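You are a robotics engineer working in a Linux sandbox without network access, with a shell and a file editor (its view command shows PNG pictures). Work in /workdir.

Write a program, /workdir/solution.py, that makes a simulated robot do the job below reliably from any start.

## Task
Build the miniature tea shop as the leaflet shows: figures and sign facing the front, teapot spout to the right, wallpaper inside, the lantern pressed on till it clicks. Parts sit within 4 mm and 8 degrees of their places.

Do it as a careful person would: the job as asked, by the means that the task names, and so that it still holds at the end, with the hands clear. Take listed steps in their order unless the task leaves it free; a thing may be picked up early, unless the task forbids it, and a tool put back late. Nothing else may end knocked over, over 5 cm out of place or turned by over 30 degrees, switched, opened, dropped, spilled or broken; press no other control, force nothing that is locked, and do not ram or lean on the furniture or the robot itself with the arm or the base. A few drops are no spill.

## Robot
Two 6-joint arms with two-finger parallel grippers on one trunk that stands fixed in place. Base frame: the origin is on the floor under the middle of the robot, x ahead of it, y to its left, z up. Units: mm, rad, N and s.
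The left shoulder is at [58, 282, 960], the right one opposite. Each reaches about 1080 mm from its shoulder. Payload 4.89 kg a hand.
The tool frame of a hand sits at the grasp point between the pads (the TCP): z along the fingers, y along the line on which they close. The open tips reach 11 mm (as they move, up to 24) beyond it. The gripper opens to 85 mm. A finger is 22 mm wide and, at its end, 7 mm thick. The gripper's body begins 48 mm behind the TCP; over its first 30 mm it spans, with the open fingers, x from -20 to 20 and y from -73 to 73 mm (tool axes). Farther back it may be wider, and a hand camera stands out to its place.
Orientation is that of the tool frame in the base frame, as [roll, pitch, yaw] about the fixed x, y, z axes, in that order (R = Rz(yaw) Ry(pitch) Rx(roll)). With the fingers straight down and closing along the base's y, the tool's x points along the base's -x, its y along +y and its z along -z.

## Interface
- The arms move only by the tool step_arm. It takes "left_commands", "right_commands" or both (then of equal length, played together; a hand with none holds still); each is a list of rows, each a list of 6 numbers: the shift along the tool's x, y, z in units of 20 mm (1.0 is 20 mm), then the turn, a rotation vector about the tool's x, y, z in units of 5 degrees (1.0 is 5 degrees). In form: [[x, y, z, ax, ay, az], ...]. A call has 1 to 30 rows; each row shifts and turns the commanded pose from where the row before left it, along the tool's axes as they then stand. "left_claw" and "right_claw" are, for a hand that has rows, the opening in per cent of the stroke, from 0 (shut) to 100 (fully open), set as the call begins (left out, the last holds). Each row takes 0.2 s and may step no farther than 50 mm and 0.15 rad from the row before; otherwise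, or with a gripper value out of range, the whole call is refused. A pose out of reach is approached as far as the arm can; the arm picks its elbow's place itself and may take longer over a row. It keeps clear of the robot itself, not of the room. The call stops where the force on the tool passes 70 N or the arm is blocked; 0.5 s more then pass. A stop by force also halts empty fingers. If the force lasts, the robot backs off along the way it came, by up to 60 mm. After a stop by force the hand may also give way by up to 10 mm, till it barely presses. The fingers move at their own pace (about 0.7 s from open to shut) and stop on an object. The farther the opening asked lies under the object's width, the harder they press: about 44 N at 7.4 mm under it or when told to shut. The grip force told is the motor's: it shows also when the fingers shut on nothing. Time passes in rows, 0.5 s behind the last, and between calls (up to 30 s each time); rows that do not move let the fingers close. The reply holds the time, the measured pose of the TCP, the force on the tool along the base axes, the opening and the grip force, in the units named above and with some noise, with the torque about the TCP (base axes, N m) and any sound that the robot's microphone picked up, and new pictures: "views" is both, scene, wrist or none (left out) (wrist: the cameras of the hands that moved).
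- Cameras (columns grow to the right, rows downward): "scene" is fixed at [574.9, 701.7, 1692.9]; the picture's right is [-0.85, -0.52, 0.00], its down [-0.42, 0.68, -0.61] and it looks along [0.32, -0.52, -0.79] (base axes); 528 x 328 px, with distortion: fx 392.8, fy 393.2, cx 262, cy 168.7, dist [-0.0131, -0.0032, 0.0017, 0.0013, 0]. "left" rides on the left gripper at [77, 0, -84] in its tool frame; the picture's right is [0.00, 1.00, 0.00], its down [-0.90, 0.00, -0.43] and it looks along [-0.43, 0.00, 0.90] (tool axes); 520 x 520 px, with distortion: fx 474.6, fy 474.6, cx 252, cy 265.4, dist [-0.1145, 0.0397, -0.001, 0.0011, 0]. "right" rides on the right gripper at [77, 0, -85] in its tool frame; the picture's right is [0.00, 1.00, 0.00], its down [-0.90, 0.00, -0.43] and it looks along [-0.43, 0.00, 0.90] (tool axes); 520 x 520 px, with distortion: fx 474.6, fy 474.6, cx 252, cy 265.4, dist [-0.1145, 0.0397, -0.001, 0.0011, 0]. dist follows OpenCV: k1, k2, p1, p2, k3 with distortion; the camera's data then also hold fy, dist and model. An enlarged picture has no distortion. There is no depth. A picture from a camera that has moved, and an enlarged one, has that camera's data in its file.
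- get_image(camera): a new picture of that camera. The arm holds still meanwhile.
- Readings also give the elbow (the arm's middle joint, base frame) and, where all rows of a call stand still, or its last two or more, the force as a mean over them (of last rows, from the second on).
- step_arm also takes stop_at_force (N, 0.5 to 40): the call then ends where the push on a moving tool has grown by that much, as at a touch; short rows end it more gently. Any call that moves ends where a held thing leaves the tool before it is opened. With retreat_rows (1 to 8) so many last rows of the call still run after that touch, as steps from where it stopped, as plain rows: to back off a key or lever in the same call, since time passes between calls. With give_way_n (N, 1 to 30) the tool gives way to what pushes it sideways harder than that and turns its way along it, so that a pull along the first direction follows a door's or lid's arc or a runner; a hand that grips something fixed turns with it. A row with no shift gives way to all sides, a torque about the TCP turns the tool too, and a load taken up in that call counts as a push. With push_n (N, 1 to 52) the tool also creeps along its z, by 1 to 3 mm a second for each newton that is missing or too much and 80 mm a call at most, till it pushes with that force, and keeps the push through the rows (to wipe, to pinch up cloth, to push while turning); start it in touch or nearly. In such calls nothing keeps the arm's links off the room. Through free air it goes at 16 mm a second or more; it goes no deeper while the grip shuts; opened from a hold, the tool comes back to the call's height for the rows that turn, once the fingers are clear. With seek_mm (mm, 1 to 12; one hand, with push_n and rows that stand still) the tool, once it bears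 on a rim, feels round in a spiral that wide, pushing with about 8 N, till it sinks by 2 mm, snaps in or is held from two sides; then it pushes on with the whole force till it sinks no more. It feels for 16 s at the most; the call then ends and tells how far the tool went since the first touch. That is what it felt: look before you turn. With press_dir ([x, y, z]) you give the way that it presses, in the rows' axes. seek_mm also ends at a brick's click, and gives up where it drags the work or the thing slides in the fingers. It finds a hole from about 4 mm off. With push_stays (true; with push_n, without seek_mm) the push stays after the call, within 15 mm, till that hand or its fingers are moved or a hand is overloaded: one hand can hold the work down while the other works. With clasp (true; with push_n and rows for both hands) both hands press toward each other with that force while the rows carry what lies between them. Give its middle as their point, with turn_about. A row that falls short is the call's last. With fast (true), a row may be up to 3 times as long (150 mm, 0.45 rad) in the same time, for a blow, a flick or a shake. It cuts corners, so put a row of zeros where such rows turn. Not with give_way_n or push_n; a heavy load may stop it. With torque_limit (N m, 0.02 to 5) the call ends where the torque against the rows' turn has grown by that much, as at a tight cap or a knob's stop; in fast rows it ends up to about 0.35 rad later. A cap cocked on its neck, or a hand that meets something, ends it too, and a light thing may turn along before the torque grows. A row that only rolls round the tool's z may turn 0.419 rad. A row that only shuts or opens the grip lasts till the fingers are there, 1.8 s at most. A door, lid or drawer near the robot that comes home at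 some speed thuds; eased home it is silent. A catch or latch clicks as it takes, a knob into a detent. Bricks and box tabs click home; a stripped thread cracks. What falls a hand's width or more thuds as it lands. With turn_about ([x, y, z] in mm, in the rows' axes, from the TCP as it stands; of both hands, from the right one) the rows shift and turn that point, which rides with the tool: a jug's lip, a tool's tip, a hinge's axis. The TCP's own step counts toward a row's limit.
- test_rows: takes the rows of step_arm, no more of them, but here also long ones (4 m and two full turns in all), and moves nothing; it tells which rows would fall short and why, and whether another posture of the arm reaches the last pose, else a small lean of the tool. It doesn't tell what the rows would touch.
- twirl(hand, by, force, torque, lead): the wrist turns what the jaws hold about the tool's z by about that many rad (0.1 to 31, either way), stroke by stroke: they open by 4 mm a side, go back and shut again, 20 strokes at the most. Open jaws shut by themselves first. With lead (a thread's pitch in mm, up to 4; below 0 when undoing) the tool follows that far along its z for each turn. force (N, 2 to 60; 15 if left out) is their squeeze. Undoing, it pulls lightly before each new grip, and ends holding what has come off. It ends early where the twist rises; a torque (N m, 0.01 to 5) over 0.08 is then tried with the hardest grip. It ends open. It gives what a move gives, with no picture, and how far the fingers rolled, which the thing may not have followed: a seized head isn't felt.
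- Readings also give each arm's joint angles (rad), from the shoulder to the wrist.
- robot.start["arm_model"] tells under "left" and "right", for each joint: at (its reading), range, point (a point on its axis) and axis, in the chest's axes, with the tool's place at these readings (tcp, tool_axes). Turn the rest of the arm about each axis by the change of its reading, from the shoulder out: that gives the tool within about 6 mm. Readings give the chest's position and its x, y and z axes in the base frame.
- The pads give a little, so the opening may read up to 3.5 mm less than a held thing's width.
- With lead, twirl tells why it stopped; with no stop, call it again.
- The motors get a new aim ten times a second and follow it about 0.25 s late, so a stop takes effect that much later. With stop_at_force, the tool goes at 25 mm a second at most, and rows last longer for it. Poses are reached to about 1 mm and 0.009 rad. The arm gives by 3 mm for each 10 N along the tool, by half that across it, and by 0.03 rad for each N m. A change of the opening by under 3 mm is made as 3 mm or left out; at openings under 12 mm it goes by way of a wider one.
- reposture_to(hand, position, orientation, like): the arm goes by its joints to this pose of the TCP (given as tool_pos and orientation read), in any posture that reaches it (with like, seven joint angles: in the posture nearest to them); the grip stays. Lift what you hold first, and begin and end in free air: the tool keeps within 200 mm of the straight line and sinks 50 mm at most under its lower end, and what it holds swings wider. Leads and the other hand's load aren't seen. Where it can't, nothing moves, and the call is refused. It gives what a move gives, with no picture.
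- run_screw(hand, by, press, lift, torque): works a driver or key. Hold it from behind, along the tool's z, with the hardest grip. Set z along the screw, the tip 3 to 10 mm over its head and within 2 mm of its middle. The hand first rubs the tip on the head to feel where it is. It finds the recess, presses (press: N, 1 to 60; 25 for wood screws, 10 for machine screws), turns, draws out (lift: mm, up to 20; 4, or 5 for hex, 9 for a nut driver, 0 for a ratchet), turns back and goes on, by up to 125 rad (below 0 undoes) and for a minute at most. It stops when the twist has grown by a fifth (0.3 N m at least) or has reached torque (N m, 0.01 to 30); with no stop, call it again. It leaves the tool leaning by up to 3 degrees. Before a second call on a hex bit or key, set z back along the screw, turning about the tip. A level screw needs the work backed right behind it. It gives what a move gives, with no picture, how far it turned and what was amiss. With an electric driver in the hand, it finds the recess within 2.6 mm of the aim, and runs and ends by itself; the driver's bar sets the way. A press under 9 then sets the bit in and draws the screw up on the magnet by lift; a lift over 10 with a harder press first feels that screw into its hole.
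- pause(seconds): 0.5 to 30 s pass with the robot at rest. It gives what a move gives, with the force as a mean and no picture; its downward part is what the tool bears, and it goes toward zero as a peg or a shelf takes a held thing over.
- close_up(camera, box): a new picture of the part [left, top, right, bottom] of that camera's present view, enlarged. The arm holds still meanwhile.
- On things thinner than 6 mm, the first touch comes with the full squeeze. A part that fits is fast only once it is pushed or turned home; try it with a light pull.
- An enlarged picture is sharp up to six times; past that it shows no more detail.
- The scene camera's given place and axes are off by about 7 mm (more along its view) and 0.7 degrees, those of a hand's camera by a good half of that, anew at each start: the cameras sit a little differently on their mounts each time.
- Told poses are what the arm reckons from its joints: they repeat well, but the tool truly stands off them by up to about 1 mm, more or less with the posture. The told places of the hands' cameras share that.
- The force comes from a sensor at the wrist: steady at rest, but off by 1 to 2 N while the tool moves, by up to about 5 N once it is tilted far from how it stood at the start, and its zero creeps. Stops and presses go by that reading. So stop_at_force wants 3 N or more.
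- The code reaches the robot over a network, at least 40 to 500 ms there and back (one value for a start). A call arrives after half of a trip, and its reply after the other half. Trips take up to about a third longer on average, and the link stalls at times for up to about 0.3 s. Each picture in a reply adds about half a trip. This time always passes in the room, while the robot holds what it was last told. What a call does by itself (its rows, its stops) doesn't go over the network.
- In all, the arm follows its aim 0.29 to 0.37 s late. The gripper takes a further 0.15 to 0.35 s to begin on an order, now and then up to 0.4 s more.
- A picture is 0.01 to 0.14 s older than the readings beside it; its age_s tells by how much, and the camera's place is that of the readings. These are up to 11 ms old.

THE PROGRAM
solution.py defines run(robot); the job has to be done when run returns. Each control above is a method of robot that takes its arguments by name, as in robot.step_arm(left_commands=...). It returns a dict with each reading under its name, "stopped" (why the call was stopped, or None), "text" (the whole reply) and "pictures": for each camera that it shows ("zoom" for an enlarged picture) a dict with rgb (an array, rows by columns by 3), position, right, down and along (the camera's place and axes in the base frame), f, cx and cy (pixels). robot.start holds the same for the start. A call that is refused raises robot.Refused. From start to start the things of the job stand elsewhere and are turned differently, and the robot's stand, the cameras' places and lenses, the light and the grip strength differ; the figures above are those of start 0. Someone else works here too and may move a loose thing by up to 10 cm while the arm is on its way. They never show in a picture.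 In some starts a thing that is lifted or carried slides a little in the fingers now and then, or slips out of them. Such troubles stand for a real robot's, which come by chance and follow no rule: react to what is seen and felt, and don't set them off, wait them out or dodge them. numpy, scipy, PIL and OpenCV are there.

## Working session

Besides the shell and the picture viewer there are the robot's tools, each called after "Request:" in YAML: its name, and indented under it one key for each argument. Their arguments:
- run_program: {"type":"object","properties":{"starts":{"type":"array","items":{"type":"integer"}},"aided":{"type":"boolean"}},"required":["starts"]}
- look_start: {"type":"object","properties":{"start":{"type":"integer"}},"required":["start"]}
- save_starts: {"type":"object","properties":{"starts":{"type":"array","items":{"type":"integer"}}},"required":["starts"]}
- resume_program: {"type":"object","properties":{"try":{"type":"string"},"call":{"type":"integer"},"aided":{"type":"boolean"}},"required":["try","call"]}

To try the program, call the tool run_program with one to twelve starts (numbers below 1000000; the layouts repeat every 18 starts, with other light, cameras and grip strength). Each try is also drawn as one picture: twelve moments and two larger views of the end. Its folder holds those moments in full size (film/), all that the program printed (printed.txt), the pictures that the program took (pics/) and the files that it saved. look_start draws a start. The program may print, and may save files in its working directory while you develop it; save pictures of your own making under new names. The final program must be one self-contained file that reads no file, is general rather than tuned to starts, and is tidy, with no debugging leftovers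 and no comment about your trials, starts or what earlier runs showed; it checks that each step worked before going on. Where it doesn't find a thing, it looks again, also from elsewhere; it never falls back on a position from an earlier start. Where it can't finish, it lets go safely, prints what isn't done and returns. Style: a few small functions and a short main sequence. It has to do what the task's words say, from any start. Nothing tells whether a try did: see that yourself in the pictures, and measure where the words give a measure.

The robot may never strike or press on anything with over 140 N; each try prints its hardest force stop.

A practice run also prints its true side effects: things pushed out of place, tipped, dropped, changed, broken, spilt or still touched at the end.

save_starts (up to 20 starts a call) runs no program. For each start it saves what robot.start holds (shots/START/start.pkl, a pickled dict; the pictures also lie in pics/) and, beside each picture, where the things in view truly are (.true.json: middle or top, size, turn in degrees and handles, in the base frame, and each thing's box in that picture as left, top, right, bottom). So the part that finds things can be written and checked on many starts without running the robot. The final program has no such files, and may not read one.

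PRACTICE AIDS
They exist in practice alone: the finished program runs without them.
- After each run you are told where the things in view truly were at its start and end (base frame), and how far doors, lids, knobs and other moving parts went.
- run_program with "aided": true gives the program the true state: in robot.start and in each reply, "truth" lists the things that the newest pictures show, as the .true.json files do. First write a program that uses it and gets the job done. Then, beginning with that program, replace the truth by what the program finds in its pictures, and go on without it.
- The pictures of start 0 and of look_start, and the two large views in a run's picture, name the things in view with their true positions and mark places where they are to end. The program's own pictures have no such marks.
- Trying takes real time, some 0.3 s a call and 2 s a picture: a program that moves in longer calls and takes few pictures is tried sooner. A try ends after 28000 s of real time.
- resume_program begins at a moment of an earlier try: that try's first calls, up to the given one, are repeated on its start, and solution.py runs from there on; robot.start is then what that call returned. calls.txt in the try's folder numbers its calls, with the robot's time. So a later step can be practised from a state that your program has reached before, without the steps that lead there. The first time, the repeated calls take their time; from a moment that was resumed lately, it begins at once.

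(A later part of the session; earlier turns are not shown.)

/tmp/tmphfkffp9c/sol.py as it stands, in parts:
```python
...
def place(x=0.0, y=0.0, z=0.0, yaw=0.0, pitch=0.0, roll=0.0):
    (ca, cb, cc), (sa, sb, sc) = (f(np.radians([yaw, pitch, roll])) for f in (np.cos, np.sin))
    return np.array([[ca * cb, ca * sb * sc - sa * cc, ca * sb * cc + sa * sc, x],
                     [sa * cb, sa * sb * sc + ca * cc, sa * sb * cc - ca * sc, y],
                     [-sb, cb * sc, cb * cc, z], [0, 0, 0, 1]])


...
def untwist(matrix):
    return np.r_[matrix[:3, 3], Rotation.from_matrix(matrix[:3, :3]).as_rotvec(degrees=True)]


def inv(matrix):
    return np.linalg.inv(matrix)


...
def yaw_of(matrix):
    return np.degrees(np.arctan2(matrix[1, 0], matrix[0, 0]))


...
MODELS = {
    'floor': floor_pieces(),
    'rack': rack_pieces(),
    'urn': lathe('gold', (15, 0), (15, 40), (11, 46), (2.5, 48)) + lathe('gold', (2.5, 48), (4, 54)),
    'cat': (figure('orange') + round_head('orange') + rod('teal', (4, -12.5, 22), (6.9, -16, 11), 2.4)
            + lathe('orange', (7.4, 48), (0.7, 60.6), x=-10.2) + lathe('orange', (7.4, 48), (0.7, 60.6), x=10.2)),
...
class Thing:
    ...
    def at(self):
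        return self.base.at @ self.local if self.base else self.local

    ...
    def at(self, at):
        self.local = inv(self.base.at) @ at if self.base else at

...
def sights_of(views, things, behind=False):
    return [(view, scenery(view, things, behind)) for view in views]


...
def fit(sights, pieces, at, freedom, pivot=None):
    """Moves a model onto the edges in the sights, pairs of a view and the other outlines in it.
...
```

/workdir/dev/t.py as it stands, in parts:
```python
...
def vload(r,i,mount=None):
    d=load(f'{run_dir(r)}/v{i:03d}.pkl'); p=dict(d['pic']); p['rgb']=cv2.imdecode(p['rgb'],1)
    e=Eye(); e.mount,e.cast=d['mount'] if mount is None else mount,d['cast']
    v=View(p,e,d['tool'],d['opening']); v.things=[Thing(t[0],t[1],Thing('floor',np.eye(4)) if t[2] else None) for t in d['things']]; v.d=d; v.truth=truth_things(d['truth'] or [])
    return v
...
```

```bash
cd /workdir/dev; cat debug.py; cat sum.py; cat e8.py; ls ../runs | tail -30; ls ../runs/031_start176 | head -40
```

```text
# ======== dev harness ========
import pickle, sys, time, traceback, copy, os, warnings; warnings.simplefilter("ignore")
np.set_printoptions(suppress=True, precision=1, linewidth=220)
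_log = open('log.txt', 'w')
_S = dict(calls=0, pics=[], shop=None, depth=0, truth=None, t=0)
def LOG(*a):
    print(f"[{_S['calls']}|{_S['t']:.0f}]" + ' ' * _S['depth'], *a, file=_log, flush=True)
def _fmt(v):
    if isinstance(v, Thing): return f'{v.kind}{_fmt(v.at) if v.known else None}'
    if isinstance(v, Load): return 'L' + str(np.r_[v.held[:3, 3]].round(1))
    if isinstance(v, Arm): return v.name
    if isinstance(v, Step): return v.kind
    if isinstance(v, Plan):
        g = Rotation.from_matrix((v.grip @ DOWN)[:3, :3]).as_euler('xyz', degrees=True)
        return f'Plan({v.cost:.1f} {v.arm.name} w{v.width} yaw{g[2]:.0f} tilt{-g[1]:.0f} x{v.grip[0,3]:.0f} ->{_fmt(v.goal)})'
    if isinstance(v, np.ndarray) and v.shape == (4, 4): return f'({v[0,3]:.1f},{v[1,3]:.1f},{v[2,3]:.1f},{yaw_of(v):.1f})'
    if isinstance(v, (list, tuple)): return '[' + ','.join(_fmt(x) for x in v[:22]) + ']'
    if isinstance(v, (float, np.floating)): return f'{v:.2f}'
    if isinstance(v, (View, Terrain, Eye, Workshop)): return type(v).__name__[0]
    if isinstance(v, np.ndarray) and v.size > 6: return 'arr'
    return str(v)
class _Robot:
    def __init__(s, r): s.r, s.start, s.Refused = r, r.start, r.Refused
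    def __getattr__(s, n):
        f = getattr(s.r, n)
        def g(**k):
            r = f(**k); _S['calls'] += 1; _S['t'] = r.get('time_s', _S['t'])
            if r.get('truth'): _S['tr'] = r['truth']
            if r.get('pictures'): _S['truth'] = r.get('truth'); _S['pic'] = list(r['pictures'].values())[0]
            odd = [l for l in r['text'].split('\n') if l and not l.startswith(('left', 'right', 'time', 'chest'))]
            h = 'left' if 'left_commands' in k else 'right'
            extra = {a: b for a, b in k.items() if 'commands' not in a and a != 'press_dir'}
            if n == 'step_arm' and (r['stopped'] or odd or 'push_n' in k or extra.get(h + '_claw') == 0):
                tail = [l for l in r['text'].split('\n') if l and not l.startswith(('left', 'right', 'time', 'chest'))]
                LOG('  ~', h, extra, 'pos', r[h + '_tool_pos'], 'F', r[h + '_force'], 'T', r[h + '_wrist_torque'], 'open', r[h + '_opening'], ' | '.join(tail).replace('the commanded pose', 'cp').replace('the force on the tool changed by as much as was asked; cp now lies on the row\'s line, as far along as the tool got', 'touch')[:260])
            return r
        return g
def _trace(owner, name, result=True):
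    f = getattr(owner, name) if owner else globals()[name]
    def g(*a, **k):
        args = [x for x in a if not isinstance(x, Workshop)]
        if result != 'only': LOG(name, *map(_fmt, args), *[f'{x}={_fmt(y)}' for x, y in k.items()])
        _S['depth'] += 1
        try: r = f(*a, **k)
        except Trouble as e:
            if not getattr(e, 'seen', 0): LOG('!! TROUBLE', e); e.seen = 1
            raise
        finally: _S['depth'] -= 1
        if result == 'only': LOG(name, *map(_fmt, args), '=', _fmt(r))
        elif result and r is not None: LOG(' =', _fmt(r))
        return r
    if owner: setattr(owner, name, g)
    else: globals()[name] = g
for _n in TRACE.split():
    if hasattr(Workshop, _n.rstrip('=')): _trace(Workshop, _n.rstrip('='), 'only' if _n.endswith('=') else True)
    elif _n.rstrip('=') in globals(): _trace(None, _n.rstrip('='), 'only' if _n.endswith('=') else True)
_look = Arm.look
def _look2(arm):
    v = _look(arm); shop = _S['shop']; fr = sys._getframe(1); names = []
    while fr and len(names) < 8: names.append(fr.f_code.co_name); fr = fr.f_back
    names = [n for n in names if n not in ('g', '<listcomp>')]
    pic = dict(_S['pic']); pic['rgb'] = cv2.imencode('.png', pic['rgb'])[1]
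    pickle.dump(dict(pic=pic, hand=arm.name, tool=arm.tool, opening=arm.opening, mount=arm.eye.mount, cast=arm.eye.cast, by=names, truth=_S['truth'], calls=_S['calls'],
                     things=[(t.kind, t.at, t.pieces is not MODELS[t.kind]) for t in shop.others()]), open(f'v{len(_S["pics"]):03d}.pkl', 'wb'))
    LOG(f'  pic v{len(_S["pics"]):03d}', arm.name, names[0]); _S['pics'].append(1)
    _check_truth(shop)
    return v
Arm.look = _look2
_init = Workshop.__init__
def _init2(shop, robot):
    _init(shop, robot); _S['shop'] = shop
Workshop.__init__ = _init2
def _checkpoint(shop, name):
    ix = lambda t: shop.things.index(t) if t in shop.things else None
    pickle.dump(dict(things=[(t.kind, t.local, ix(t.base)) for t in shop.things], fitted=[ix(t) for t in shop.fitted.values()], steps=[STEPS.index(s) for s in shop.fitted], table=shop.table,
                     eyes=[(a.eye.mount, a.eye.cast) for a in shop.arms], calls=_S['calls']), open(f'ck_{name}.pkl', 'wb'))
    LOG('checkpoint', name)
def _restore(robot, f):
    shop, c = Workshop(robot), pickle.load(open(f, 'rb'))
    for t, (k, local, base) in zip(shop.things, c['things']): t.local, t.base = local, None if base is None else shop.things[base]
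    shop.fitted, shop.table = {STEPS[k]: shop.things[i] for k, i in zip(c.get('steps', range(99)), c['fitted'])}, c['table']
    for a, e in zip(shop.arms, c['eyes']): a.eye.mount, a.eye.cast = e
    _S['calls'] = c['calls']
    for a in shop.arms: a.swing = max(a.swing, (shop.table[:, 1] * a.side).max() + 225)
    return shop
_KIND={'shop floor':'floor','tea urn':'urn','cat figure':'cat','frog figure':'frog','rabbit figure':'rabbit','striped awning':'awning','shop sign':'sign','slotted wall block':'rack'}
def _kind(t):
    k = t['name'].replace('miniature ', '').replace('small ', ''); return _KIND.get(k, k)
def _mid(kind, at):
    p = apply(at, corners_of(kind)); return (p.min(0) + p.max(0)) / 2
def _true_off(kind, at):
    c = [t for t in _S['truth'] or [] if _kind(t) == kind]
    if not c: return None
    t = min(c, key=lambda t: np.linalg.norm(_mid(kind, at) - t['centre']))
    return np.r_[t['centre'] - _mid(kind, at), wrap(t['yaw'] - yaw_of(at), SYMMETRY[kind] or 1e-3), t['tilt']]
def _check_truth(shop):
    for th in shop.others():
        if th is _S.get('carried') or shop.table is None or th.kind in ('stool', 'short wall') and sum(_kind(t) == th.kind for t in _S['truth'] or []) < 2: continue
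        o = _true_off(th.kind, th.at)
        if o is not None and (abs(o[:3]).max() > 9 or o[4] > 5):
            if np.abs(_S.setdefault('told', {}).get(id(th), 0) - o).max() > 6: LOG('MOVED', _fmt(th), o)
            _S['told'][id(th)] = o
_take = Workshop.take
def _take2(shop, thing, plan):
    _S['carried'] = thing; return _take(shop, thing, plan)
Workshop.take = _take2
_confirm = Workshop.confirm
def _confirm2(shop, thing, arm):
    _S['carried'] = None; meant = thing.at
    try: _confirm(shop, thing, arm)
    finally: LOG('  placed', thing.kind, 'true-meant', _true_off(thing.kind, meant))
Workshop.confirm = _confirm2
_sits = sits
def sits(kind, at, meant, *a):
    r = _sits(kind, at, meant, *a)
    if not a: LOG('  sits', kind, r, untwist(inv(meant) @ at))
    return r
_inspect, _locate, _in_hand = Workshop.inspect, Workshop.locate, Workshop.in_hand
def _spy(f, store):
    def g(*a, **k):
        fit0, out = globals()['fit'], []
        def spy(*a, **k): out.append(fit0(*a, **k)); return out[-1]
        globals()['fit'] = spy
        try: r = f(*a, **k)
        finally: globals()['fit'] = fit0; _S.setdefault(store, []).append(round(max(o[1] for o in out), 2))
        _S[store + 'r'] = _S.get(store + 'r', []) + [r]
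        return r
    return g
Workshop.locate, Workshop.in_hand = _spy(_locate, 'loc'), _spy(_in_hand, 'inh')
def _inspect2(shop, arm, load, support, aside):
    old, oldheld, before = load.seen, load.held, support.at; _S.update(loc=[], inh=[], inhr=[])
    at = _inspect(shop, arm, load, support, aside)
    own = [] if load.thing.kind in SUNK else ['SLID' if load.seen is not old else 'still', untwist(inv(old) @ _S['inhr'][0])]
    LOG('  inspect', support.kind, untwist(inv(before) @ at), f"{(_S['loc'] or [0])[0]:.2f}", *own,
        *(['aside', untwist(inv(oldheld) @ load.held), _S['loc'][1:]] if len(_S['loc']) > 1 else []), _S['inh'], 'true', _true_off(load.thing.kind, arm.tool @ load.held))
    return at
Workshop.inspect = _inspect2
_lower = Workshop.lower
def _lower2(shop, arm, load, goal, engage):
    r = _lower(shop, arm, load, goal, engage); LOG('  lowered', load.thing.kind, r, untwist(inv(goal) @ arm.tool @ load.held)); return r
Workshop.lower = _lower2
_fu = fit_upright
def fit_upright(*a, **k):
    r = _fu(*a, **k); _S['merit'] = r.merit
    return r
_far = fit_any_way_round
def fit_any_way_round(sights, thing, *a):
    r = _far(sights, thing, *a)
    if sys._getframe(1).f_code.co_name in ('study', 'take_stock'): LOG('  way', thing.kind, f'm{r.merit:.2f}', untwist(inv(a[0]) @ r.at)[[0, 1, 5]], len(sights))
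    return r
_refit = Workshop.refit
def _refit2(shop, thing, views):
    b = thing.at; r = _refit(shop, thing, views); d = untwist(inv(b) @ thing.at)
    if len(views) == 1 or not r or thing.kind == 'rack' or abs(d).max() > 3: LOG('  refit', _fmt(thing), f"m{_S['merit']:.2f} d{d[[0, 1, 5]]}" + ('' if r else ' FAILED'))
    return r
Workshop.refit = _refit2
_install = Workshop.install
def _install2(shop, step):
    _checkpoint(shop, len(shop.fitted)); return _install(shop, step)
Workshop.install = _install2
_survey = Workshop.survey
def _survey2(shop):
    _survey(shop); _checkpoint(shop, 's'); LOG('mounts', *[untwist(a.eye.mount).round(2).tolist() for a in shop.arms]); LOG(_fmt(shop.things))
Workshop.survey = _survey2
_hunt, _ff = Workshop.hunt, fit_fallen
def fit_fallen(views, kind, known, area, *g):
    t0 = time.time(); r = _ff(views, kind, known, area, *g)
    LOG('  fallen?', kind, f'm{r.merit:.2f} n{r.count}', Thing(kind, r.at).middle, 'up', r.at[2, :3] * 10, 'lean', round(lean_of(r.at)), 'true', _true_off(kind, r.at), len(views), f'{time.time() - t0:.0f}s')
    return r
def _hunt2(shop, thing):
    _S['carried'] = thing; LOG('hunt', thing.kind, apply(thing.clue, middle_of(thing.kind))); _checkpoint(shop, f"h{_S['calls']}"); _hunt(shop, thing)
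    LOG('  hunted', _fmt(thing), thing.base and thing.base.kind, 'fallen' * thing.fallen); _S['carried'] = None
Workshop.hunt = _hunt2
_rp = Workshop.rescue_plan
def _eul(p): g = Rotation.from_matrix((p @ DOWN)[:3, :3]).as_euler('xyz', degrees=True); return f'y{g[2]:.0f}t{-g[1]:.0f}r{g[0]:.0f}'
def _rp2(shop, thing):
    _checkpoint(shop, f"r{_S['calls']}")
    r = _rp(shop, thing)
    if not r: return LOG('  rescue NONE')
    p, st = r
    LOG('  rescue', f'{p.arm.name} w{p.width} c{p.cost:.1f} {_eul(thing.at @ p.grip)}>{_eul(p.goal @ p.grip)}', _fmt(p.goal), 'up', p.goal[2, :3], 'R' if st else ''); return p, st
Workshop.rescue_plan = _rp2
_sp = shoving_plan
def shoving_plan(*a):
    r = _sp(*a); LOG('  rescue shove', r[0].name, _fmt(r[1]), _eul(r[1]), r[2][:2, 3]); return r
INJECT = {}
_travel = Workshop.travel
def _travel2(shop, arm, goal, load=None, opening=None):
    if not (load and INJECT.get(load.thing.kind) and load.thing not in _S.setdefault('dropped', [])): return _travel(shop, arm, goal, load, opening)
    _S['dropped'].append(load.thing); part = INJECT[load.thing.kind].pop(0)
    def follow(poses, **k):
        del arm.follow; n = max(1, min(len(poses) - 1, int(part * len(poses))))
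        s = arm.follow(poses[:n])
        if s: return s
        arm.follow(poses[n:n + 4], opening=arm.opening + 16); arm.grip(0)
        LOG('INJECTED DROP', load.thing.kind, _fmt(arm.tool)); return 'injected drop'
    arm.follow = follow
    return _travel(shop, arm, goal, load, opening)
Workshop.travel = _travel2
_run = run
def run(robot):
    t0 = time.time()
    try: (globals().get('experiment') or _run)(_Robot(robot))
    except Exception:
        LOG(traceback.format_exc()); print(traceback.format_exc()[-500:])
    LOG('end; real', round(time.time() - t0))
def _resume(robot, *cks):
    def gap(ck):
        run, name = ck.split(':'); c = pickle.load(open(f'/workdir/runs/{run}/ck_{name}.pkl', 'rb'))['calls']
        t = [float(l.split()[1]) for l in open(f'/workdir/runs/{run}/calls.txt') if l.split()[0] == str(c)]
        return abs(t[0] - robot.start['time_s'])
    ck = min(cks, key=gap); LOG('resumed', ck, gap(ck))
    return _restore(robot, '/workdir/runs/%s/ck_%s.pkl' % tuple(ck.split(':'))), ck
import sys,glob,re
# sum.py RUNPREFIX... : only the odd lines of the logs
def nums(s): return [float(x) for x in re.findall(r'-?\d+\.?\d*',s)]
for pre in sys.argv[1:]:
  for d in sorted(glob.glob(f'/workdir/runs/{pre}*')):
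    print('==',d.split('/')[-1]); cur=''; seen=None
    for l in open(d+'/log.txt'):
        l=re.sub(r' +',' ',l.rstrip()); l=re.sub(r'\.0\b','',l); l=re.sub(r'(\d)\.(?=[ \]])',r'\1',l); b=l.split('] ',1)[-1]; show=False
        if b.startswith(('install','slide','press_l')): cur=b.split('(')[0].replace('install ','')
        if 'TROUBLE' in b or b.startswith(('end;','take_stock','Traceback','MOVED','INJECTED','fallen?','hunted','rescue')) or 'Error' in b: show=True
        elif b.startswith('~'):
            if 'seek_mm' in b: show=True; l=l.split('~')[0]+'seek '+(re.search(r'touch: (\[.*?\])',b) or [0,'?'])[1]+b.split('):')[-1][:28]
            elif 'heard' in b: show=True; l=l.split('~')[0]+re.search(r'\{.*?\}',b)[0]+' '+b[b.index('heard'):][:40]
            elif 'stopped' in b and 'touch' not in b: show=True; l=l.split('~')[0]+b[b.index('stopped'):][:80]
        elif b.startswith('refit'):
            m=float(re.search(r' m(\d\.?\d*)',b)[1]); dd=nums(b.split(' d[')[1]); show=m<.22 or max(map(abs,dd[:2]))>2.2 or abs(dd[2])>3.5
        elif b.startswith('inspect'):
            n=nums(b); show='SLID' in b or n[6]<.6 or max(map(abs,n[:3]))>2.2 or 'aside' in b and max(map(abs,nums(b.split('aside')[1])[:6]))>1.6
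        elif b.startswith('way'): n=nums(b); show=n[0]<.22 or max(map(abs,n[1:3]))>3.5 or abs(n[3])>5 or n[4]<3
        elif b.startswith('sits'): show='False' in b
        elif b.startswith('placed'): n=nums(b.split('meant')[1]); show=len(n)==5 and (n.__setitem__(2,n[2]+3*('cake' in b)) or max(map(abs,n[:3]))>2.9 or abs(n[3])>3.5 or n[4]>1)
        elif b.startswith('lowered'): show='False' in b or abs(nums(b)[2])>1.9
        if show: print(f'{cur}:',l[:200])
_FL = [(908,104),(864,-40),(820,47),(897,149),(890,60),(919,31),(856,49),(907,91),(883,47),(889,-6),(794,64),(915,126),(903,55),(857,111),(818,94),(876,155),(858,55),(827,21)]
def _layout(robot):
    c = [t['centre'] for t in robot.start['truth'] if 'floor' in t['name']][0]
    return int(np.argmin(np.linalg.norm(np.array(_FL) - c[:2], axis=1)))
def experiment(robot):
    r = np.random.default_rng(int(abs(robot.start['left_tool_pos'][0]) * 10) + int(robot.start['pictures']['left']['f'] * 10))
    u = lambda n=1: list(r.uniform(0.2, 1, n)); lay = _layout(robot); globals()['TRIES'] = 5
    if lay in (15, 11):
        fetch, install, st = Workshop.fetch_floor, Workshop.install, set()
        Workshop.fetch_floor = lambda shop: len(shop.fitted) >= 15 and fetch(shop)
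        def install2(shop, step):
            n = STEPS.index(step)
            if n in (16, 19) and n not in st:
                st.add(n); LOG('INJECTED drag')
                shop.slide(shop.floor, [t for t in shop.fitted.values() if t.kind in BOXES], place(-25 if n == 16 else 30, -40) @ shop.floor.at @ place(yaw=8))
            install(shop, step)
        Workshop.install = install2
    elif lay not in (1, 3):
        INJECT['short wall'] = [u()[0]] if r.random() < 0.4 else u(2); INJECT['counter'] = u()
        if r.random() < 0.7: INJECT['awning'] = u()
    LOG('INJECTED plan', lay, {k: np.round(v, 2).tolist() for k, v in INJECT.items()})
    _run(robot)
029_start153
029_start156
029_start157
029_start158
029_start159
029_start161
030_start162
030_start163
030_start164
030_start165
030_start166
030_start167
030_start168
030_start169
030_start170
030_start171
030_start172
030_start173
031_start163
031_start165
031_start174
031_start175
031_start176
031_start177
031_start178
031_start180
031_start184
031_start187
031_start188
031_start191
calls.txt
film
film.png
log.txt
pics
printed.txt
solution.py
v000.pkl
v001.pkl
v002.pkl
v003.pkl
v004.pkl
v005.pkl
v006.pkl
v007.pkl
v008.pkl
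v009.pkl
v010.pkl
v011.pkl
v012.pkl
v013.pkl
v014.pkl
v015.pkl
v016.pkl
v017.pkl
v018.pkl
v019.pkl
v020.pkl
v021.pkl
v022.pkl
v023.pkl
v024.pkl
v025.pkl
v026.pkl
v027.pkl
v028.pkl
v029.pkl
v030.pkl
v031.pkl
v032.pkl
```

```bash
cd /workdir/dev; for s in 174 178; do echo == $s; tail -12 ../runs/031_start$s/log.txt | cut -c1-220; tail -5 ../runs/031_start$s/calls.txt | cut -c1-200; tail -8 ../runs/031_start$s/printed.txt | cut -c1-250; done; echo == 176;  head -40 ../runs/031_start176/log.txt | cut -c1-200
```

```text
== 174
[241|673]    refit bush(911.2,-105.9,740.0,0.0) m0.00 d[0. 0. 0.] FAILED
[241|673]  hunt counter [898.4 -52.6 880.9]
[241|673]  checkpoint h241
[244|699]    pic v063 right views_of
[246|705]    pic v064 right views_of
[248|711]    pic v065 right views_of
[250|715]    pic v066 right views_of
[250|715]    fallen? counter m0.38 n1508 [ 911.4 -139.9  755.8] up [ 0. 10.  1.] lean 84 true [ 0.9 -3.4 -1.3  0.1 86. ] 4 70s
[253|744]    pic v067 right views_of
[255|750]    pic v068 right views_of
[257|756]    pic v069 right views_of
[259|760]    pic v070 right views_of
255 750.4 s get_image
256 755.5 s step_arm
257 755.6 s get_image
258 759.8 s step_arm
259 759.9 s get_image
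Mishap: the right hand was stopped on its way (injected drop).
== 178
[199|611]    refit teapot(911.3,-226.4,740.0,65.0) m0.00 d[-0.  0. -0.] FAILED
[199|611]  hunt counter [ 830.  -248.   859.8]
[199|611]  checkpoint h199
[202|637]    pic v057 right views_of
[204|642]    pic v058 right views_of
[206|648]    pic v059 right views_of
[208|652]    pic v060 right views_of
[208|652]    fallen? counter m0.33 n1348 [ 847.1 -223.2  758.1] up [ 0.  -5.5 -8.4] lean 147 true [  0.7  -1.3  -3.3  -0.4 146. ] 4 65s
[211|681]    pic v061 right views_of
[213|687]    pic v062 right views_of
[215|693]    pic v063 right views_of
[217|697]    pic v064 right views_of
213 687.3 s get_image
214 693.0 s step_arm
215 693.4 s get_image
216 697.1 s step_arm
217 697.3 s get_image
Mishap: the right hand was stopped on its way (injected drop).
== 176
[0|0] INJECTED plan 14 {'short wall': [0.35], 'counter': [0.57], 'awning': [0.92]}
[4|12]   pic v000 right overview
[6|16]   pic v001 right overview
[9|24]   pic v002 right overview
[12|35]   pic v003 left overview
[14|39]   pic v004 left overview
[17|48]   pic v005 left overview
[19|67]   pic v006 left views_of
[21|72]   pic v007 left views_of
[23|76]   pic v008 left views_of
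[23|76] learn_mount E [V,V,V] (815.7,82.3,762.0,95.9) [-15,-5,5,15] = (816.0,94.3,762.0,105.2)
[26|90]   pic v009 left views_of
[28|95]   pic v010 left views_of
[30|99]   pic v011 left views_of
[32|104]   pic v012 left views_of
[32|104] learn_mount E [V,V,V,V,V,V,V] (816.0,94.3,762.0,105.2) = (816.0,94.3,762.0,104.9)
[35|118]   pic v013 right views_of
[37|123]   pic v014 right views_of
[39|128]   pic v015 right views_of
[39|128]  !! TROUBLE the floor does not show well enough to check the camera
[43|147]   pic v016 right overview
[45|151]   pic v017 right overview
[48|159]   pic v018 right overview
[51|170]   pic v019 left overview
[53|174]   pic v020 left overview
[56|183]   pic v021 left overview
[58|203]   pic v022 left views_of
[60|208]   pic v023 left views_of
[62|213]   pic v024 left views_of
[62|213]  !! TROUBLE the floor does not show well enough to check the camera
[65|230]   pic v025 right overview
[67|234]   pic v026 right overview
[70|242]   pic v027 right overview
[73|254]   pic v028 left overview
[75|257]   pic v029 left overview
[78|266]   pic v030 left overview
[80|287]   pic v031 left views_of
[82|292]   pic v032 left views_of
[84|296]   pic v033 left views_of
[84|296]  !! TROUBLE the floor does not show well enough to check the camera
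```

```bash
cd /workdir/dev; cat t39.py t40.py t30.py show.py; cat ../src/20_vision.py
```

```text
from t30 import *
for a in sys.argv[1:]:
    run,ck=a.split(':'); s=shop_from(run if '_' in run else '026_start'+run,ck); th=[t for t in s.loose() if t.fallen][0]
    print(a,th.kind,th.at[2,:3].round(1),rescue(s,th),flush=True)
import resource; print('peak MB',resource.getrusage(resource.RUSAGE_SELF).ru_maxrss//1024)
from t import *
import sol
for d in sorted(sum([glob.glob(f'/workdir/runs/{p}*') for p in sys.argv[1:]],[])):
  run=d.split('/')[-1]
  if not os.path.exists(d+'/ck_s.pkl'): continue
  V=[vload(run,i) for i in range(6,24)]
  V=[v for v in V if 'survey' in ' '.join(v.d['by']) and 'seek' not in v.d['by']]
  ck=load(d+'/ck_s.pkl'); floor=ck['things'][0][1]
  tf=[t for v in V for t in v.truth if t.kind=='floor'][0].at; o=run[4:]
  for h in('left','right'):
    vs=[v for v in V if v.d['hand']==h]; e=Eye(); e.mount,e.cast=ck['eyes'][h=='left']; old=e.mount
    for v in vs: v.eye=e
    f=learn_mount(e,vs,floor)
    r=np.array([untwist(inv(f)@fit(sights_of([v],[]),MODELS['floor'],f,(8,8,5,1,1,2))[0]) for v in vs])
    o+=f' | {h[0]}{len(vs)} d{untwist(inv(old)@e.mount)[:3].round(1)} res{abs(r).max(0)[:3].round(1)} f{(f-tf)[:2,3].round(1)}'
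  print(o,flush=True)
from t import *
import t8
def shop_from(run,ck):
    s=Workshop(t8.rob); c=load(f'{run_dir(run)}/ck_{ck}.pkl')
    for t,(k,local,base) in zip(s.things,c['things']): t.local,t.base=local,None if base is None else s.things[base]
    s.fitted,s.table={STEPS[k]:s.things[i] for k,i in zip(c.get('steps',range(99)),c['fitted'])},c['table']
    for a in s.arms: a.swing=max(a.swing,(s.table[:,1]*a.side).max()+225)
    return s
def eul(p): g=Rotation.from_matrix((p@DOWN)[:3,:3]).as_euler('xyz',degrees=True); return f'y{g[2]:.0f}t{-g[1]:.0f}r{g[0]:.0f}'
def rescue(s,th):
    if os.environ.get("NO"): return ""
    out=[];t0=time.time()
    for _ in range(6):
        if not th.fallen: break
        r=s.rescue_plan(th)
        if not r:
            try: a,p,sh=shoving_plan(s.arms,th,s.others(th))
            except Trouble: out.append('NONE'); break
            out.append(f'shove {a.name[0]} {eul(p)} {sh[:2,3].round()}'); th.local=sh@th.local; continue
        p,st=r
        out.append(f'{p.arm.name[0]}w{p.width} c{p.cost:.1f} {eul(th.at@p.grip)}>{eul(p.goal@p.grip)} up{p.goal[2,:3].round().astype(int)}'+('R' if st else '')); out[-1]=out[-1].replace('-0','0').replace('r0','')
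        th.local=p.goal
        if st and lean_of(p.goal)<1: th.base=s.rack; th.at=p.goal
    return ' | '.join(out)+f' {time.time()-t0:.0f}s'
if __name__=='__main__':
  r=np.random.default_rng(int(sys.argv[1])); done=[]
  for n in sys.argv[2:]:
    n=int(n)
    for att in (place(roll=90),place(pitch=90),place(pitch=180)):
        run=['021_start72','021_start79','021_start84','021_start89'][r.integers(4)]; s=shop_from(run,n); th=s.loose(STEPS[n].kind)[0]; th.lose(); T=Terrain(s.others())
        if th.kind in SUNK and att[2,2]<-.5 or att[2,2]<-.5 and th.kind in ROLLING+('bush','lamp post'): continue
        while 1:
            at=place(r.uniform(680,980),r.uniform(-300,400) if n<15 else r.uniform(0,450),TABLE,r.uniform(0,360))@resting(th.kind,att)
            if T.depths(at[None],cage(th.kind))[1,0]<1: break
        th.local=at; pickle.dump((run,n,at),open(f'/tmp/case_{sys.argv[1]}_{len(done)}.pkl','wb')); done.append(1); print(len(done)-1,th.kind,at[2,:3].round().astype(int),at[:2,3].round(),rescue(s,th),flush=True)
from t import *
# show.py run cols scale i j k...  : pictures with the models as believed at the NEXT picture (i+ = next state)
r,cols,s=sys.argv[1],int(sys.argv[2]),float(sys.argv[3]); ims=[]
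for a in sys.argv[4:]:
    v=vload(r,int(a.rstrip('+-'))); th=vload(r,int(a[:-1])+1).things if a[-1]=='+' else [] if a[-1]=='-' else v.things
    im=draw(v,th,behind=v.d['opening']<60,s=s)[::-1,::-1]; m=int(25*s)
    ims.append(label(im[m:-m,m:-m],f"{a} {v.d['hand']} {v.d['by'][0]}"))
mont(ims,cols)
# ---------------------------------------------------------------- vision

SIDE = 580  # of a straightened picture, px
AREA, CELL = ((560, 1180), (-700, 760)), 3.0  # the part of the table that is searched, and the search grid
CONVINCING, TRACED, PLAUSIBLE = 0.25, 0.21, 0.14  # the least merit to find a thing, a fallen one, to confirm it


def tone(rgb):
    """Two hues and the brightness, as logarithms, so that light and colour cast only add to them."""
    logs = np.log(np.asarray(rgb, np.float32) + 8)
    return logs @ np.float32([[1, 0, 0.13], [-1, -1, 0.13], [0, 1, 0.13]])


TONES = {name: tone(rgb) for name, rgb in COLOURS.items()}


def tip_reach(opening):
    """How far the finger tips stand beyond the TCP."""
    return np.sqrt(57 ** 2 - (opening / 2 - 5) ** 2) - 32.5


def finger_pieces(opening):
    half, tip = opening / 2, tip_reach(opening)
    pieces = []
    for side in (-1, 1):
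        pieces += block('black', (-11, 11), (side * half, side * (half + 7.5)), (tip - 60, tip))
        pieces += block('black', (-8, 8), (side * half, side * (half + 14)), (tip - 60, tip - 5))
        pieces += block('black', (-15, 15), (side * half, side * (half + 33)), (tip - 60, tip - 40))
    return pieces


class Eye:
    """What is learnt about a hand's camera: how it sits on its mount, and its colour cast."""

    def __init__(self):
        self.mount, self.cast = np.eye(4), np.zeros(3, np.float32)


class View:
    """A hand camera's picture without its distortion, with the places of the camera and the fingers."""

    def __init__(self, picture, eye, tool, opening):
        self.f = picture['f']
        lens = np.array([[self.f, 0, picture['cx']], [0, picture['fy'], picture['cy']], [0, 0, 1]])
        ideal = np.array([[self.f, 0, SIDE / 2], [0, self.f, SIDE / 2], [0, 0, 1]])
        u, v = cv2.initUndistortRectifyMap(lens, np.array(picture['dist'], float), None, ideal, (SIDE, SIDE),
                                           cv2.CV_32FC1)
        height, width = picture['rgb'].shape[:2]
        self.rgb = cv2.remap(picture['rgb'].astype(np.float32), u, v, cv2.INTER_LINEAR)
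        self.shown = (u > 1) & (v > 1) & (u < width - 2) & (v < height - 2)
        self.raw_tones = tone(cv2.GaussianBlur(self.rgb, (0, 0), 0.8))
        self.told = np.eye(4)
        self.told[:3] = np.c_[picture['right'], picture['down'], picture['along'], picture['position']]
        self.eye, self.tool, self.fingers = eye, tool, finger_pieces(opening)

    @property
    def camera(self):
        return self.told @ self.eye.mount

    def project(self, points, camera=None):
        camera = self.camera if camera is None else camera
        local = (np.asarray(points) - camera[:3, 3]) @ camera[:3, :3]
        return local[..., :2] / np.maximum(local[..., 2:], 1e-3) * self.f + SIDE / 2, local[..., 2]

    def pixels(self, points):
        """The rows and the columns at which points show."""
        u, v = np.moveaxis(self.project(points)[0].clip(0, SIDE - 1).astype(int), -1, 0)
        return v, u


def in_front(points, camera):
    """The corners of a box or a patch, cut off where it reaches round behind the camera."""
    depth = (points - camera[:3, 3]) @ camera[:3, 2] - 40
    ahead = depth > 0
    a, b = points[ahead, None], points[None, ~ahead]
    part = depth[ahead, None] / (depth[ahead, None] - depth[None, ~ahead])
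    return np.vstack([points[ahead], (a + part[..., None] * (b - a)).reshape(-1, 3)])


def outlines(view, pieces, at, layer=0):
    """For each piece in view: its rank in painting, its outline in the picture and in space, and its tone."""
    camera = view.camera
    eye, result, rank, top = camera[:3, 3], [], 0, np.inf
    for piece in pieces:
        points = apply(at, piece.points)
        if piece.normal is None:
            distances, foot = np.linalg.norm(points - eye, axis=1), piece.points[:, 2].min()
            own = -(distances.max() if len(points) == 8 else distances.mean())  # boxes bear other pieces
            from_below = (eye - at[:3, 3]) @ at[:3, 2] < foot
            rank = min(own, rank - 0.01) if from_below else max(own, rank) if foot > top - 2 else own
            top = piece.points[:, 2].max()
        elif at[:3, :3] @ piece.normal @ (eye - points[0]) <= 0:
            continue
        pixels, depth = view.project(points, camera)
        if len(points) <= 8 and depth.min() < 40 < depth.max():
            points = in_front(points, camera)
            pixels, depth = view.project(points, camera)
        if depth.min() > 10 and (pixels.max(0) > 0).all() and (pixels.min(0) < SIDE).all():
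            hull = cv2.convexHull(pixels.astype(np.float32), returnPoints=False)[:, 0]
            shade = TONES[piece.colour] + np.float32([0, 0, piece.light])
            result.append(((layer, rank), pixels[hull], points[hull], depth[hull], shade))
    return result


def scenery(view, things, behind=False):
    """Outlines of the fingers and of the things; behind tells that the fingers hide nothing that is sought."""
    result = outlines(view, view.fingers, view.tool, -1 if behind else 1)
    for thing in things:
        result += outlines(view, thing.pieces, thing.at)
    return result


def sights_of(views, things, behind=False):
    return [(view, scenery(view, things, behind)) for view in views]


def paint(shapes):
    """A picture that holds the number of the foremost shape, or -1 for the table; and the tones by number."""
    labels = np.full((SIDE, SIDE), -1, np.int32)
    for i in sorted(range(len(shapes)), key=lambda i: shapes[i][0]):
        cv2.fillConvexPoly(labels, np.round(np.clip(shapes[i][1], -2e4, 2e4) * 16).astype(np.int32), i, shift=4)
    return labels, np.array([shape[4] for shape in shapes] + [TONES['table']])


def edge_marks(view, own, others):
    """Points on the visible edges of the own shapes, the edges' normals and the steps in tone across them."""
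    labels, tones = paint(own + others)
    labels[~view.shown] = -2
    ends = [np.vstack([np.roll(np.c_[s[1], s[2], s[3], np.full(len(s[3]), i)], shift, 0) for i, s in enumerate(own)])
            for shift in (0, -1)]
    along = ends[1][:, :2] - ends[0][:, :2]
    length = np.linalg.norm(along, axis=1) + 1e-9
    run = np.cumsum(length)
    spots = np.arange(1, run[-1], max(2.5, run[-1] / 2500))
    edge = np.searchsorted(run, spots)
    a, b, part = ends[0][edge], ends[1][edge], ((run[edge] - spots) / length[edge])[:, None]
    pixels = a[:, :2] * part + b[:, :2] * (1 - part)
    near = part / a[:, 5:6] / (part / a[:, 5:6] + (1 - part) / b[:, 5:6])
    points = a[:, 2:5] * near + b[:, 2:5] * (1 - near)
    normals = along[edge, ::-1] * (1, -1) / length[edge, None]
    inner, outer = (labels[tuple(np.clip(np.round(pixels + k * normals), 0, SIDE - 1).astype(int).T[::-1])]
                    for k in (-1.2, 2))
    steps = tones[inner] - tones[outer]
    keep = ((inner == a[:, 6]) & (outer > -2) & (np.linalg.norm(steps, axis=1) > 0.05)
            & (np.abs(pixels - SIDE / 2) < SIDE / 2 - 3).all(1))
    return points[keep], pixels[keep], normals[keep], steps[keep]


def edge_offsets(view, pixels, normals, steps, reach):
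    """How far along each normal the picture has an edge of the expected kind; nan where it has none."""
    offsets = np.arange(-reach - 3, reach + 4)
    lines = pixels[:, None] + offsets[:, None] * normals[:, None]
    across = (normals[:, ::-1] * (1, -1))[:, None]
    rgb = sum(cv2.remap(view.rgb, (lines + k * across).astype(np.float32), None, cv2.INTER_LINEAR)
              for k in (-1, 0, 1)) / 3
    slope = np.linalg.norm(gaussian_filter1d(rgb, 0.9, axis=1, order=1, mode='nearest'), axis=2)
    tones = tone(rgb)
    seen = tones[:, 1:-5] - tones[:, 5:-1]
    size = np.linalg.norm(steps, axis=1)[:, None]
    agreement = np.einsum('nkc,nc->nk', seen, steps) / size
    likeness = agreement / (np.linalg.norm(seen, axis=2) + 1e-6)
    before, here, after = slope[:, 2:-4], slope[:, 3:-3], slope[:, 4:-2]
    good = (here >= before) & (here > after) & (here > 1.2) & (likeness > 0.5) & (agreement > 0.2 * size)
    merit = good * np.minimum(agreement / size, 1) * likeness * np.exp(-0.7 * (offsets[3:-3] / reach) ** 2)
    best = (np.arange(len(pixels)), merit.argmax(1))
    fine = 0.5 * (before - after)[best] / np.minimum((before - 2 * here + after)[best], -1e-6)
    return np.where(merit[best] > 0, offsets[3:-3][best[1]] + fine, np.nan)


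def match_edges(view, pieces, at, others, reach):
    """Model points, normals and the picture's edge points that belong to them; and how many were sought."""
    own = outlines(view, [piece for piece in pieces if not piece.vague], at)
    marks = edge_marks(view, own, others) if own else [[]]
    if not len(marks[0]):
        return np.zeros((0, 3)), np.zeros((0, 2)), np.zeros((0, 2)), 0
    points, pixels, normals, steps = marks
    offsets = edge_offsets(view, pixels, normals, steps, reach)
    hit = ~np.isnan(offsets)
    return apply(inv(at), points[hit]), normals[hit], (pixels + offsets[:, None] * normals)[hit], len(hit)


def misses(view, matches, at, camera=None):
    points, normals, found, _ = matches
    return ((view.project(apply(at, points), camera)[0] - found) * normals).sum(1)


def fit(sights, pieces, at, freedom, pivot=None):
    """Moves a model onto the edges in the sights, pairs of a view and the other outlines in it.

    freedom tells how far it is likely to be off along and about the axes of pivot.
    Returns the place, the share of the model's edges that were found, and their number.
    """
    pivot, freedom = at if pivot is None else pivot, np.asarray(freedom, float)
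    rest, change = inv(pivot) @ at, np.zeros(6)
    for reach in (11, 6, 3, 2):
        matches = [match_edges(view, pieces, pivot @ twist(change) @ rest, others, reach) for view, others in sights]

        def errors(six):
            moved = pivot @ twist(six) @ rest
            return np.concatenate([misses(view, m, moved) for (view, _), m in zip(sights, matches)])

        error = errors(change)
        slopes = np.array([(errors(change + 0.01 * unit) - error) / 0.01 for unit in np.eye(6)]).T * freedom
        scaled, start = np.zeros(6), change / np.maximum(freedom, 1e-9)
        for width in np.array([1, 0.6, 0.4, 0.3, 0.25, 0.25]) * reach:
            weights = 0.25 / (width ** 2 + (error + slopes @ scaled) ** 2) ** 2 * width ** 2
            scaled = -np.linalg.solve(slopes.T * weights @ slopes + np.eye(6), slopes.T * weights @ error + start)
        change = change + scaled * freedom
    found = int((np.abs(errors(change)) < 1.2).sum())
    return pivot @ twist(change) @ rest, found / max(sum(m[3] for m in matches), 1), found
```

```bash
cd /workdir/dev; cat t.py; python show.py 031_start176 4 0.75 0- 1- 2- 4- 6 7 8 13 2>&1 | tail; python - <<'E'
from t import *
v=vload('031_start176',6)
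print([(t.kind,t.at[:3,3].round(1),round(yaw_of(t.at),1)) for t in v.truth if t.kind=='floor'])
E
free -m
```

```text
import sys, pickle, glob, time
from types import SimpleNamespace as NS
src=''.join(open(f).read() for f in sorted(glob.glob('/workdir/src/*.py')))
import os, tempfile; _d=tempfile.mkdtemp(); open(_d+'/sol.py','w').write(src); sys.path.insert(0,_d)
import sol
from sol import *
np.set_printoptions(suppress=True,precision=2,linewidth=200)
def load(f): return pickle.load(open(f,'rb'))
def toolof(r,h):
    a=np.degrees(r[h+'_orientation']); return place(*r[h+'_tool_pos'],a[2],a[1],a[0])
def oldview(f,eye=None):
    p=load(f); h=p['hand']; return View(p,eye or Eye(),toolof(p['reading'],h),p['reading'][h+'_opening'])
KIND={'shop floor':'floor','tea urn':'urn','cat figure':'cat','frog figure':'frog','rabbit figure':'rabbit','long wall':'long wall','short wall':'short wall','striped awning':'awning','shop sign':'sign','slotted wall block':'rack'}
def truth_things(truth):
    out=[]
    for t in truth:
        k=t['name'].replace('miniature ','').replace('small ',''); k=KIND.get(k,k)
        if k not in MODELS: continue
        z=762 if k in('floor','rack') else t['foot_top_z'][0]
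        out.append(Thing(k,place(*t['centre'][:2],z,t['yaw'])))
    return out
def draw(view,things,behind=False,colour=(0,255,255),im=None,s=2):
    if im is None: im=cv2.resize(np.clip(view.rgb,0,255).astype(np.uint8)[...,::-1],None,fx=s,fy=s,interpolation=cv2.INTER_CUBIC)
    for t in things:
        own=outlines(view,t.pieces,t.at)
        if not own: continue
        oth=scenery(view,[o for o in things if o is not t],behind)
        for p in edge_marks(view,own,oth)[1]:
            cv2.circle(im,tuple(int(round(v)) for v in (p+.5)*s-.5),0,colour,-1)
    return im
def crop(view,im,P,half,s=2,out=300):
    uv,d=view.project(np.array(P,float)); h=half*view.f/d*s; c=(uv+.5)*s
    k=out/(2*h); M=np.array([[-k,0,out/2+k*c[0]],[0,-k,out/2+k*c[1]]])
    return cv2.warpAffine(im,M,(out,out),flags=cv2.INTER_LINEAR)
def mont(ims,cols,f='/workdir/tmp/a.png'):
    ims=list(ims)
    while len(ims)%cols: ims.append(ims[0]*0)
    cv2.imwrite(f,np.vstack([np.hstack(ims[i:i+cols]) for i in range(0,len(ims),cols)]))
def run_dir(r): return sorted(glob.glob(f'/workdir/runs/{r}*'))[0]
def vload(r,i,mount=None):
    d=load(f'{run_dir(r)}/v{i:03d}.pkl'); p=dict(d['pic']); p['rgb']=cv2.imdecode(p['rgb'],1)
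    e=Eye(); e.mount,e.cast=d['mount'] if mount is None else mount,d['cast']
    v=View(p,e,d['tool'],d['opening']); v.things=[Thing(t[0],t[1],Thing('floor',np.eye(4)) if t[2] else None) for t in d['things']]; v.d=d; v.truth=truth_things(d['truth'] or [])
    return v
def label(im,s):
    im=np.ascontiguousarray(im); cv2.putText(im,s,(3,14),0,.5,(0,255,255),1); return im
[('floor', array([818.,  94., 762.]), np.float64(96.0))]
               total        used        free      shared  buff/cache   available
Mem:            3984         433        3425          13         375        3550
Swap:              0           0           0
```

View /workdir/tmp/a.png

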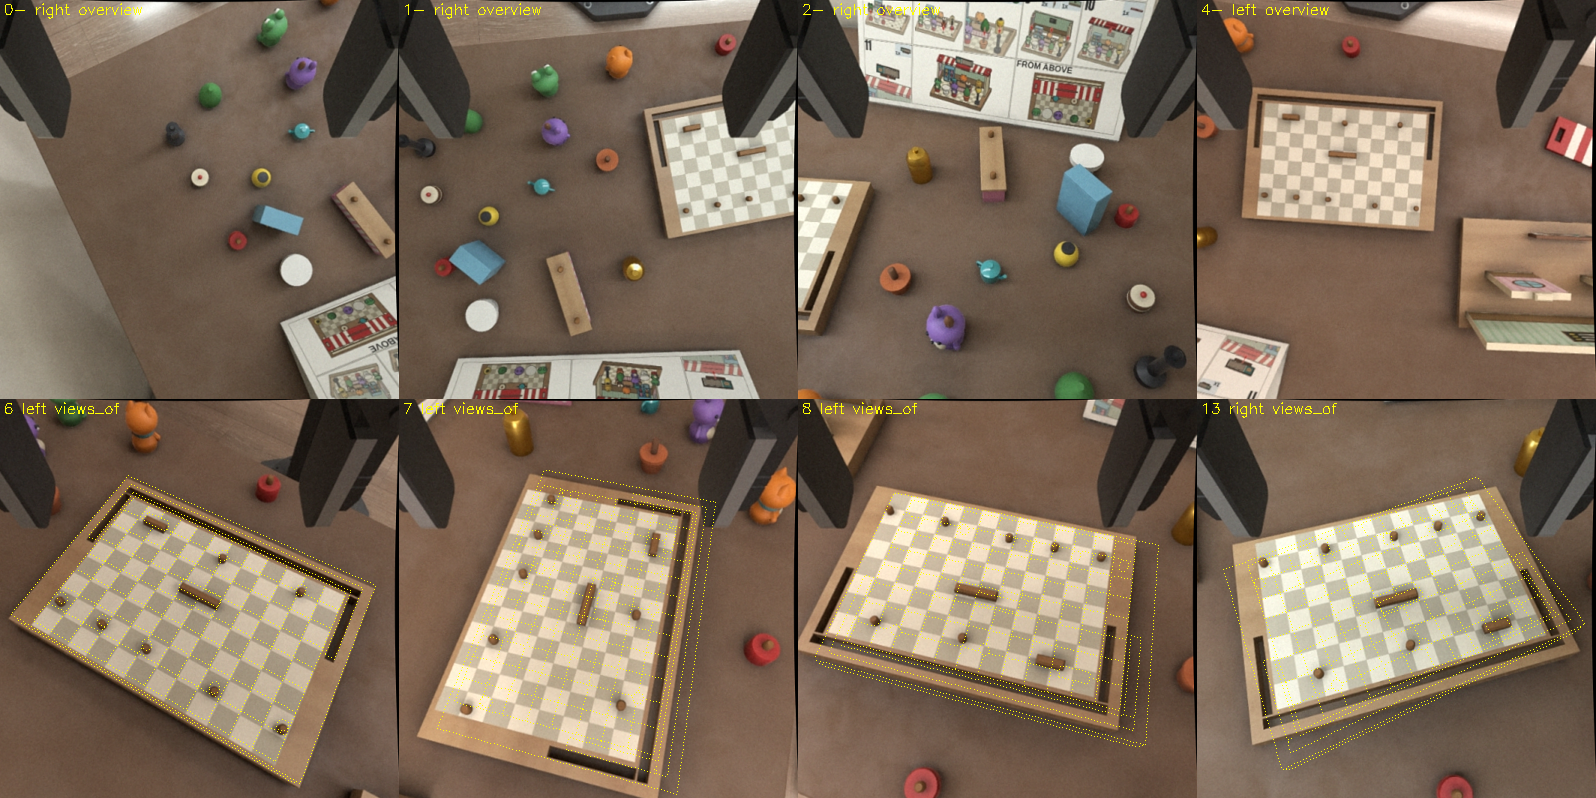

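```bash
cd /workdir/dev; grep -n "learn_mount\|TROUBLE" ../runs/031_start176/log.txt | cut -c1-160; cat > q.py <<'E'
from t import *
run='031_start176'
tf=place(818,94,762,96)
for i in list(range(6,16))+[22,23,24]:
    v=vload(run,i,np.eye(4)); fl=[t for t in v.things if t.kind=='floor'][0].at
    s=sights_of([v],[])
    res=[fit(s,MODELS['floor'],fl@place(x,y),(8,8,5,1,1,2)) for x,y in product((-15,-5,5,15),repeat=2)]
    b=max(res,key=lambda f:f[2])
    res=[fit(s,MODELS['floor'],tf@place(x,y),(8,8,15,2,2,2)) for x,y in product((-25,-15,-5,5,15,25),repeat=2)]
    c=max(res,key=lambda f:f[2])
    print(i,v.d['hand'],untwist(inv(tf)@b[0]),round(b[1],2),b[2],'|',untwist(inv(tf)@c[0]),round(c[1],2),c[2], untwist(v.d['mount']))
E
python q.py
```

```text
11:[23|76] learn_mount E [V,V,V] (815.7,82.3,762.0,95.9) [-15,-5,5,15] = (816.0,94.3,762.0,105.2)
16:[32|104] learn_mount E [V,V,V,V,V,V,V] (816.0,94.3,762.0,105.2) = (816.0,94.3,762.0,104.9)
20:[39|128]  !! TROUBLE the floor does not show well enough to check the camera
30:[62|213]  !! TROUBLE the floor does not show well enough to check the camera
40:[84|296]  !! TROUBLE the floor does not show well enough to check the camera
50:[106|376]  !! TROUBLE the floor does not show well enough to check the camera
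60:[128|457]  !! TROUBLE the floor does not show well enough to check the camera
6 left [-10.55  -0.01  -0.57   0.01   0.39   0.21] 0.94 1952 | [-10.55  -0.02  -0.57   0.01   0.39   0.21] 0.94 1952 [0. 0. 0. 0. 0. 0.]
7 left [ -2.44 -10.21  -0.68  -0.33   0.07   0.2 ] 0.99 1959 | [ -2.44 -10.21  -0.68  -0.33   0.08   0.2 ] 0.99 1959 [0. 0. 0. 0. 0. 0.]
8 left [10.1  -1.94 -0.51 -0.12 -0.36  0.2 ] 0.94 1923 | [10.1  -1.94 -0.51 -0.12 -0.36  0.2 ] 0.94 1922 [0. 0. 0. 0. 0. 0.]
9 left [15.91 10.49 -1.15  0.01  0.6   9.82] 0.08 107 | [-8.77  3.84 -1.    0.19  0.37  0.2 ] 0.97 1266 [-30.36  -0.42  -1.31   0.13   3.58  -8.22]
10 left [-17.07   5.05  -1.72   0.18   0.24   9.7 ] 0.07 110 | [-5.39 -7.63 -0.9  -0.3   0.19  0.2 ] 0.97 1447 [-30.36  -0.42  -1.31   0.13   3.58  -8.22]
11 left [ -2.08 -13.58  -0.53   0.15  -0.34   9.45] 0.08 105 | [ 7.66 -5.08 -0.87 -0.15 -0.35  0.21] 0.96 1307 [-30.36  -0.42  -1.31   0.13   3.58  -8.22]
12 left [13.27 18.69 -0.79 -0.59  0.31  9.48] 0.08 110 | [ 6.33  6.8  -0.65  0.32 -0.25  0.2 ] 0.97 1390 [-30.36  -0.42  -1.31   0.13   3.58  -8.22]
13 right [ 3.41 -0.54  0.57 -0.43  0.01 -0.28] 0.95 1974 | [ 3.41 -0.55  0.54 -0.44  0.02 -0.29] 0.95 1976 [0. 0. 0. 0. 0. 0.]
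14 right [ 3.59  5.34  2.13  1.19 -0.05  3.74] 0.15 286 | [ 1.92  1.42  0.82 -0.19 -0.47 -0.3 ] 0.99 1937 [0. 0. 0. 0. 0. 0.]
15 right [-0.15  0.49  0.36  0.47 -0.34 -0.17] 0.59 1176 | [-0.12  0.51  0.22  0.45 -0.37 -0.21] 0.98 1950 [0. 0. 0. 0. 0. 0.]
22 left [-10.5    1.7   -0.58   0.09   0.39   0.22] 0.95 1949 | [-10.49   1.7   -0.59   0.09   0.39   0.22] 0.95 1947 [-29.86  -0.49  -1.35   0.14   3.5   -8.01]
23 left [ -2.61 -10.4   -0.66  -0.32   0.07   0.2 ] 0.99 1947 | [ -2.61 -10.4   -0.66  -0.32   0.07   0.2 ] 0.99 1947 [-29.86  -0.49  -1.35   0.14   3.5   -8.01]
24 left [10.16 -2.04 -0.58 -0.08 -0.34  0.2 ] 0.94 1945 | [10.16 -2.04 -0.58 -0.08 -0.34  0.2 ] 0.94 1946 [-29.86  -0.49  -1.35   0.14   3.5   -8.01]
```

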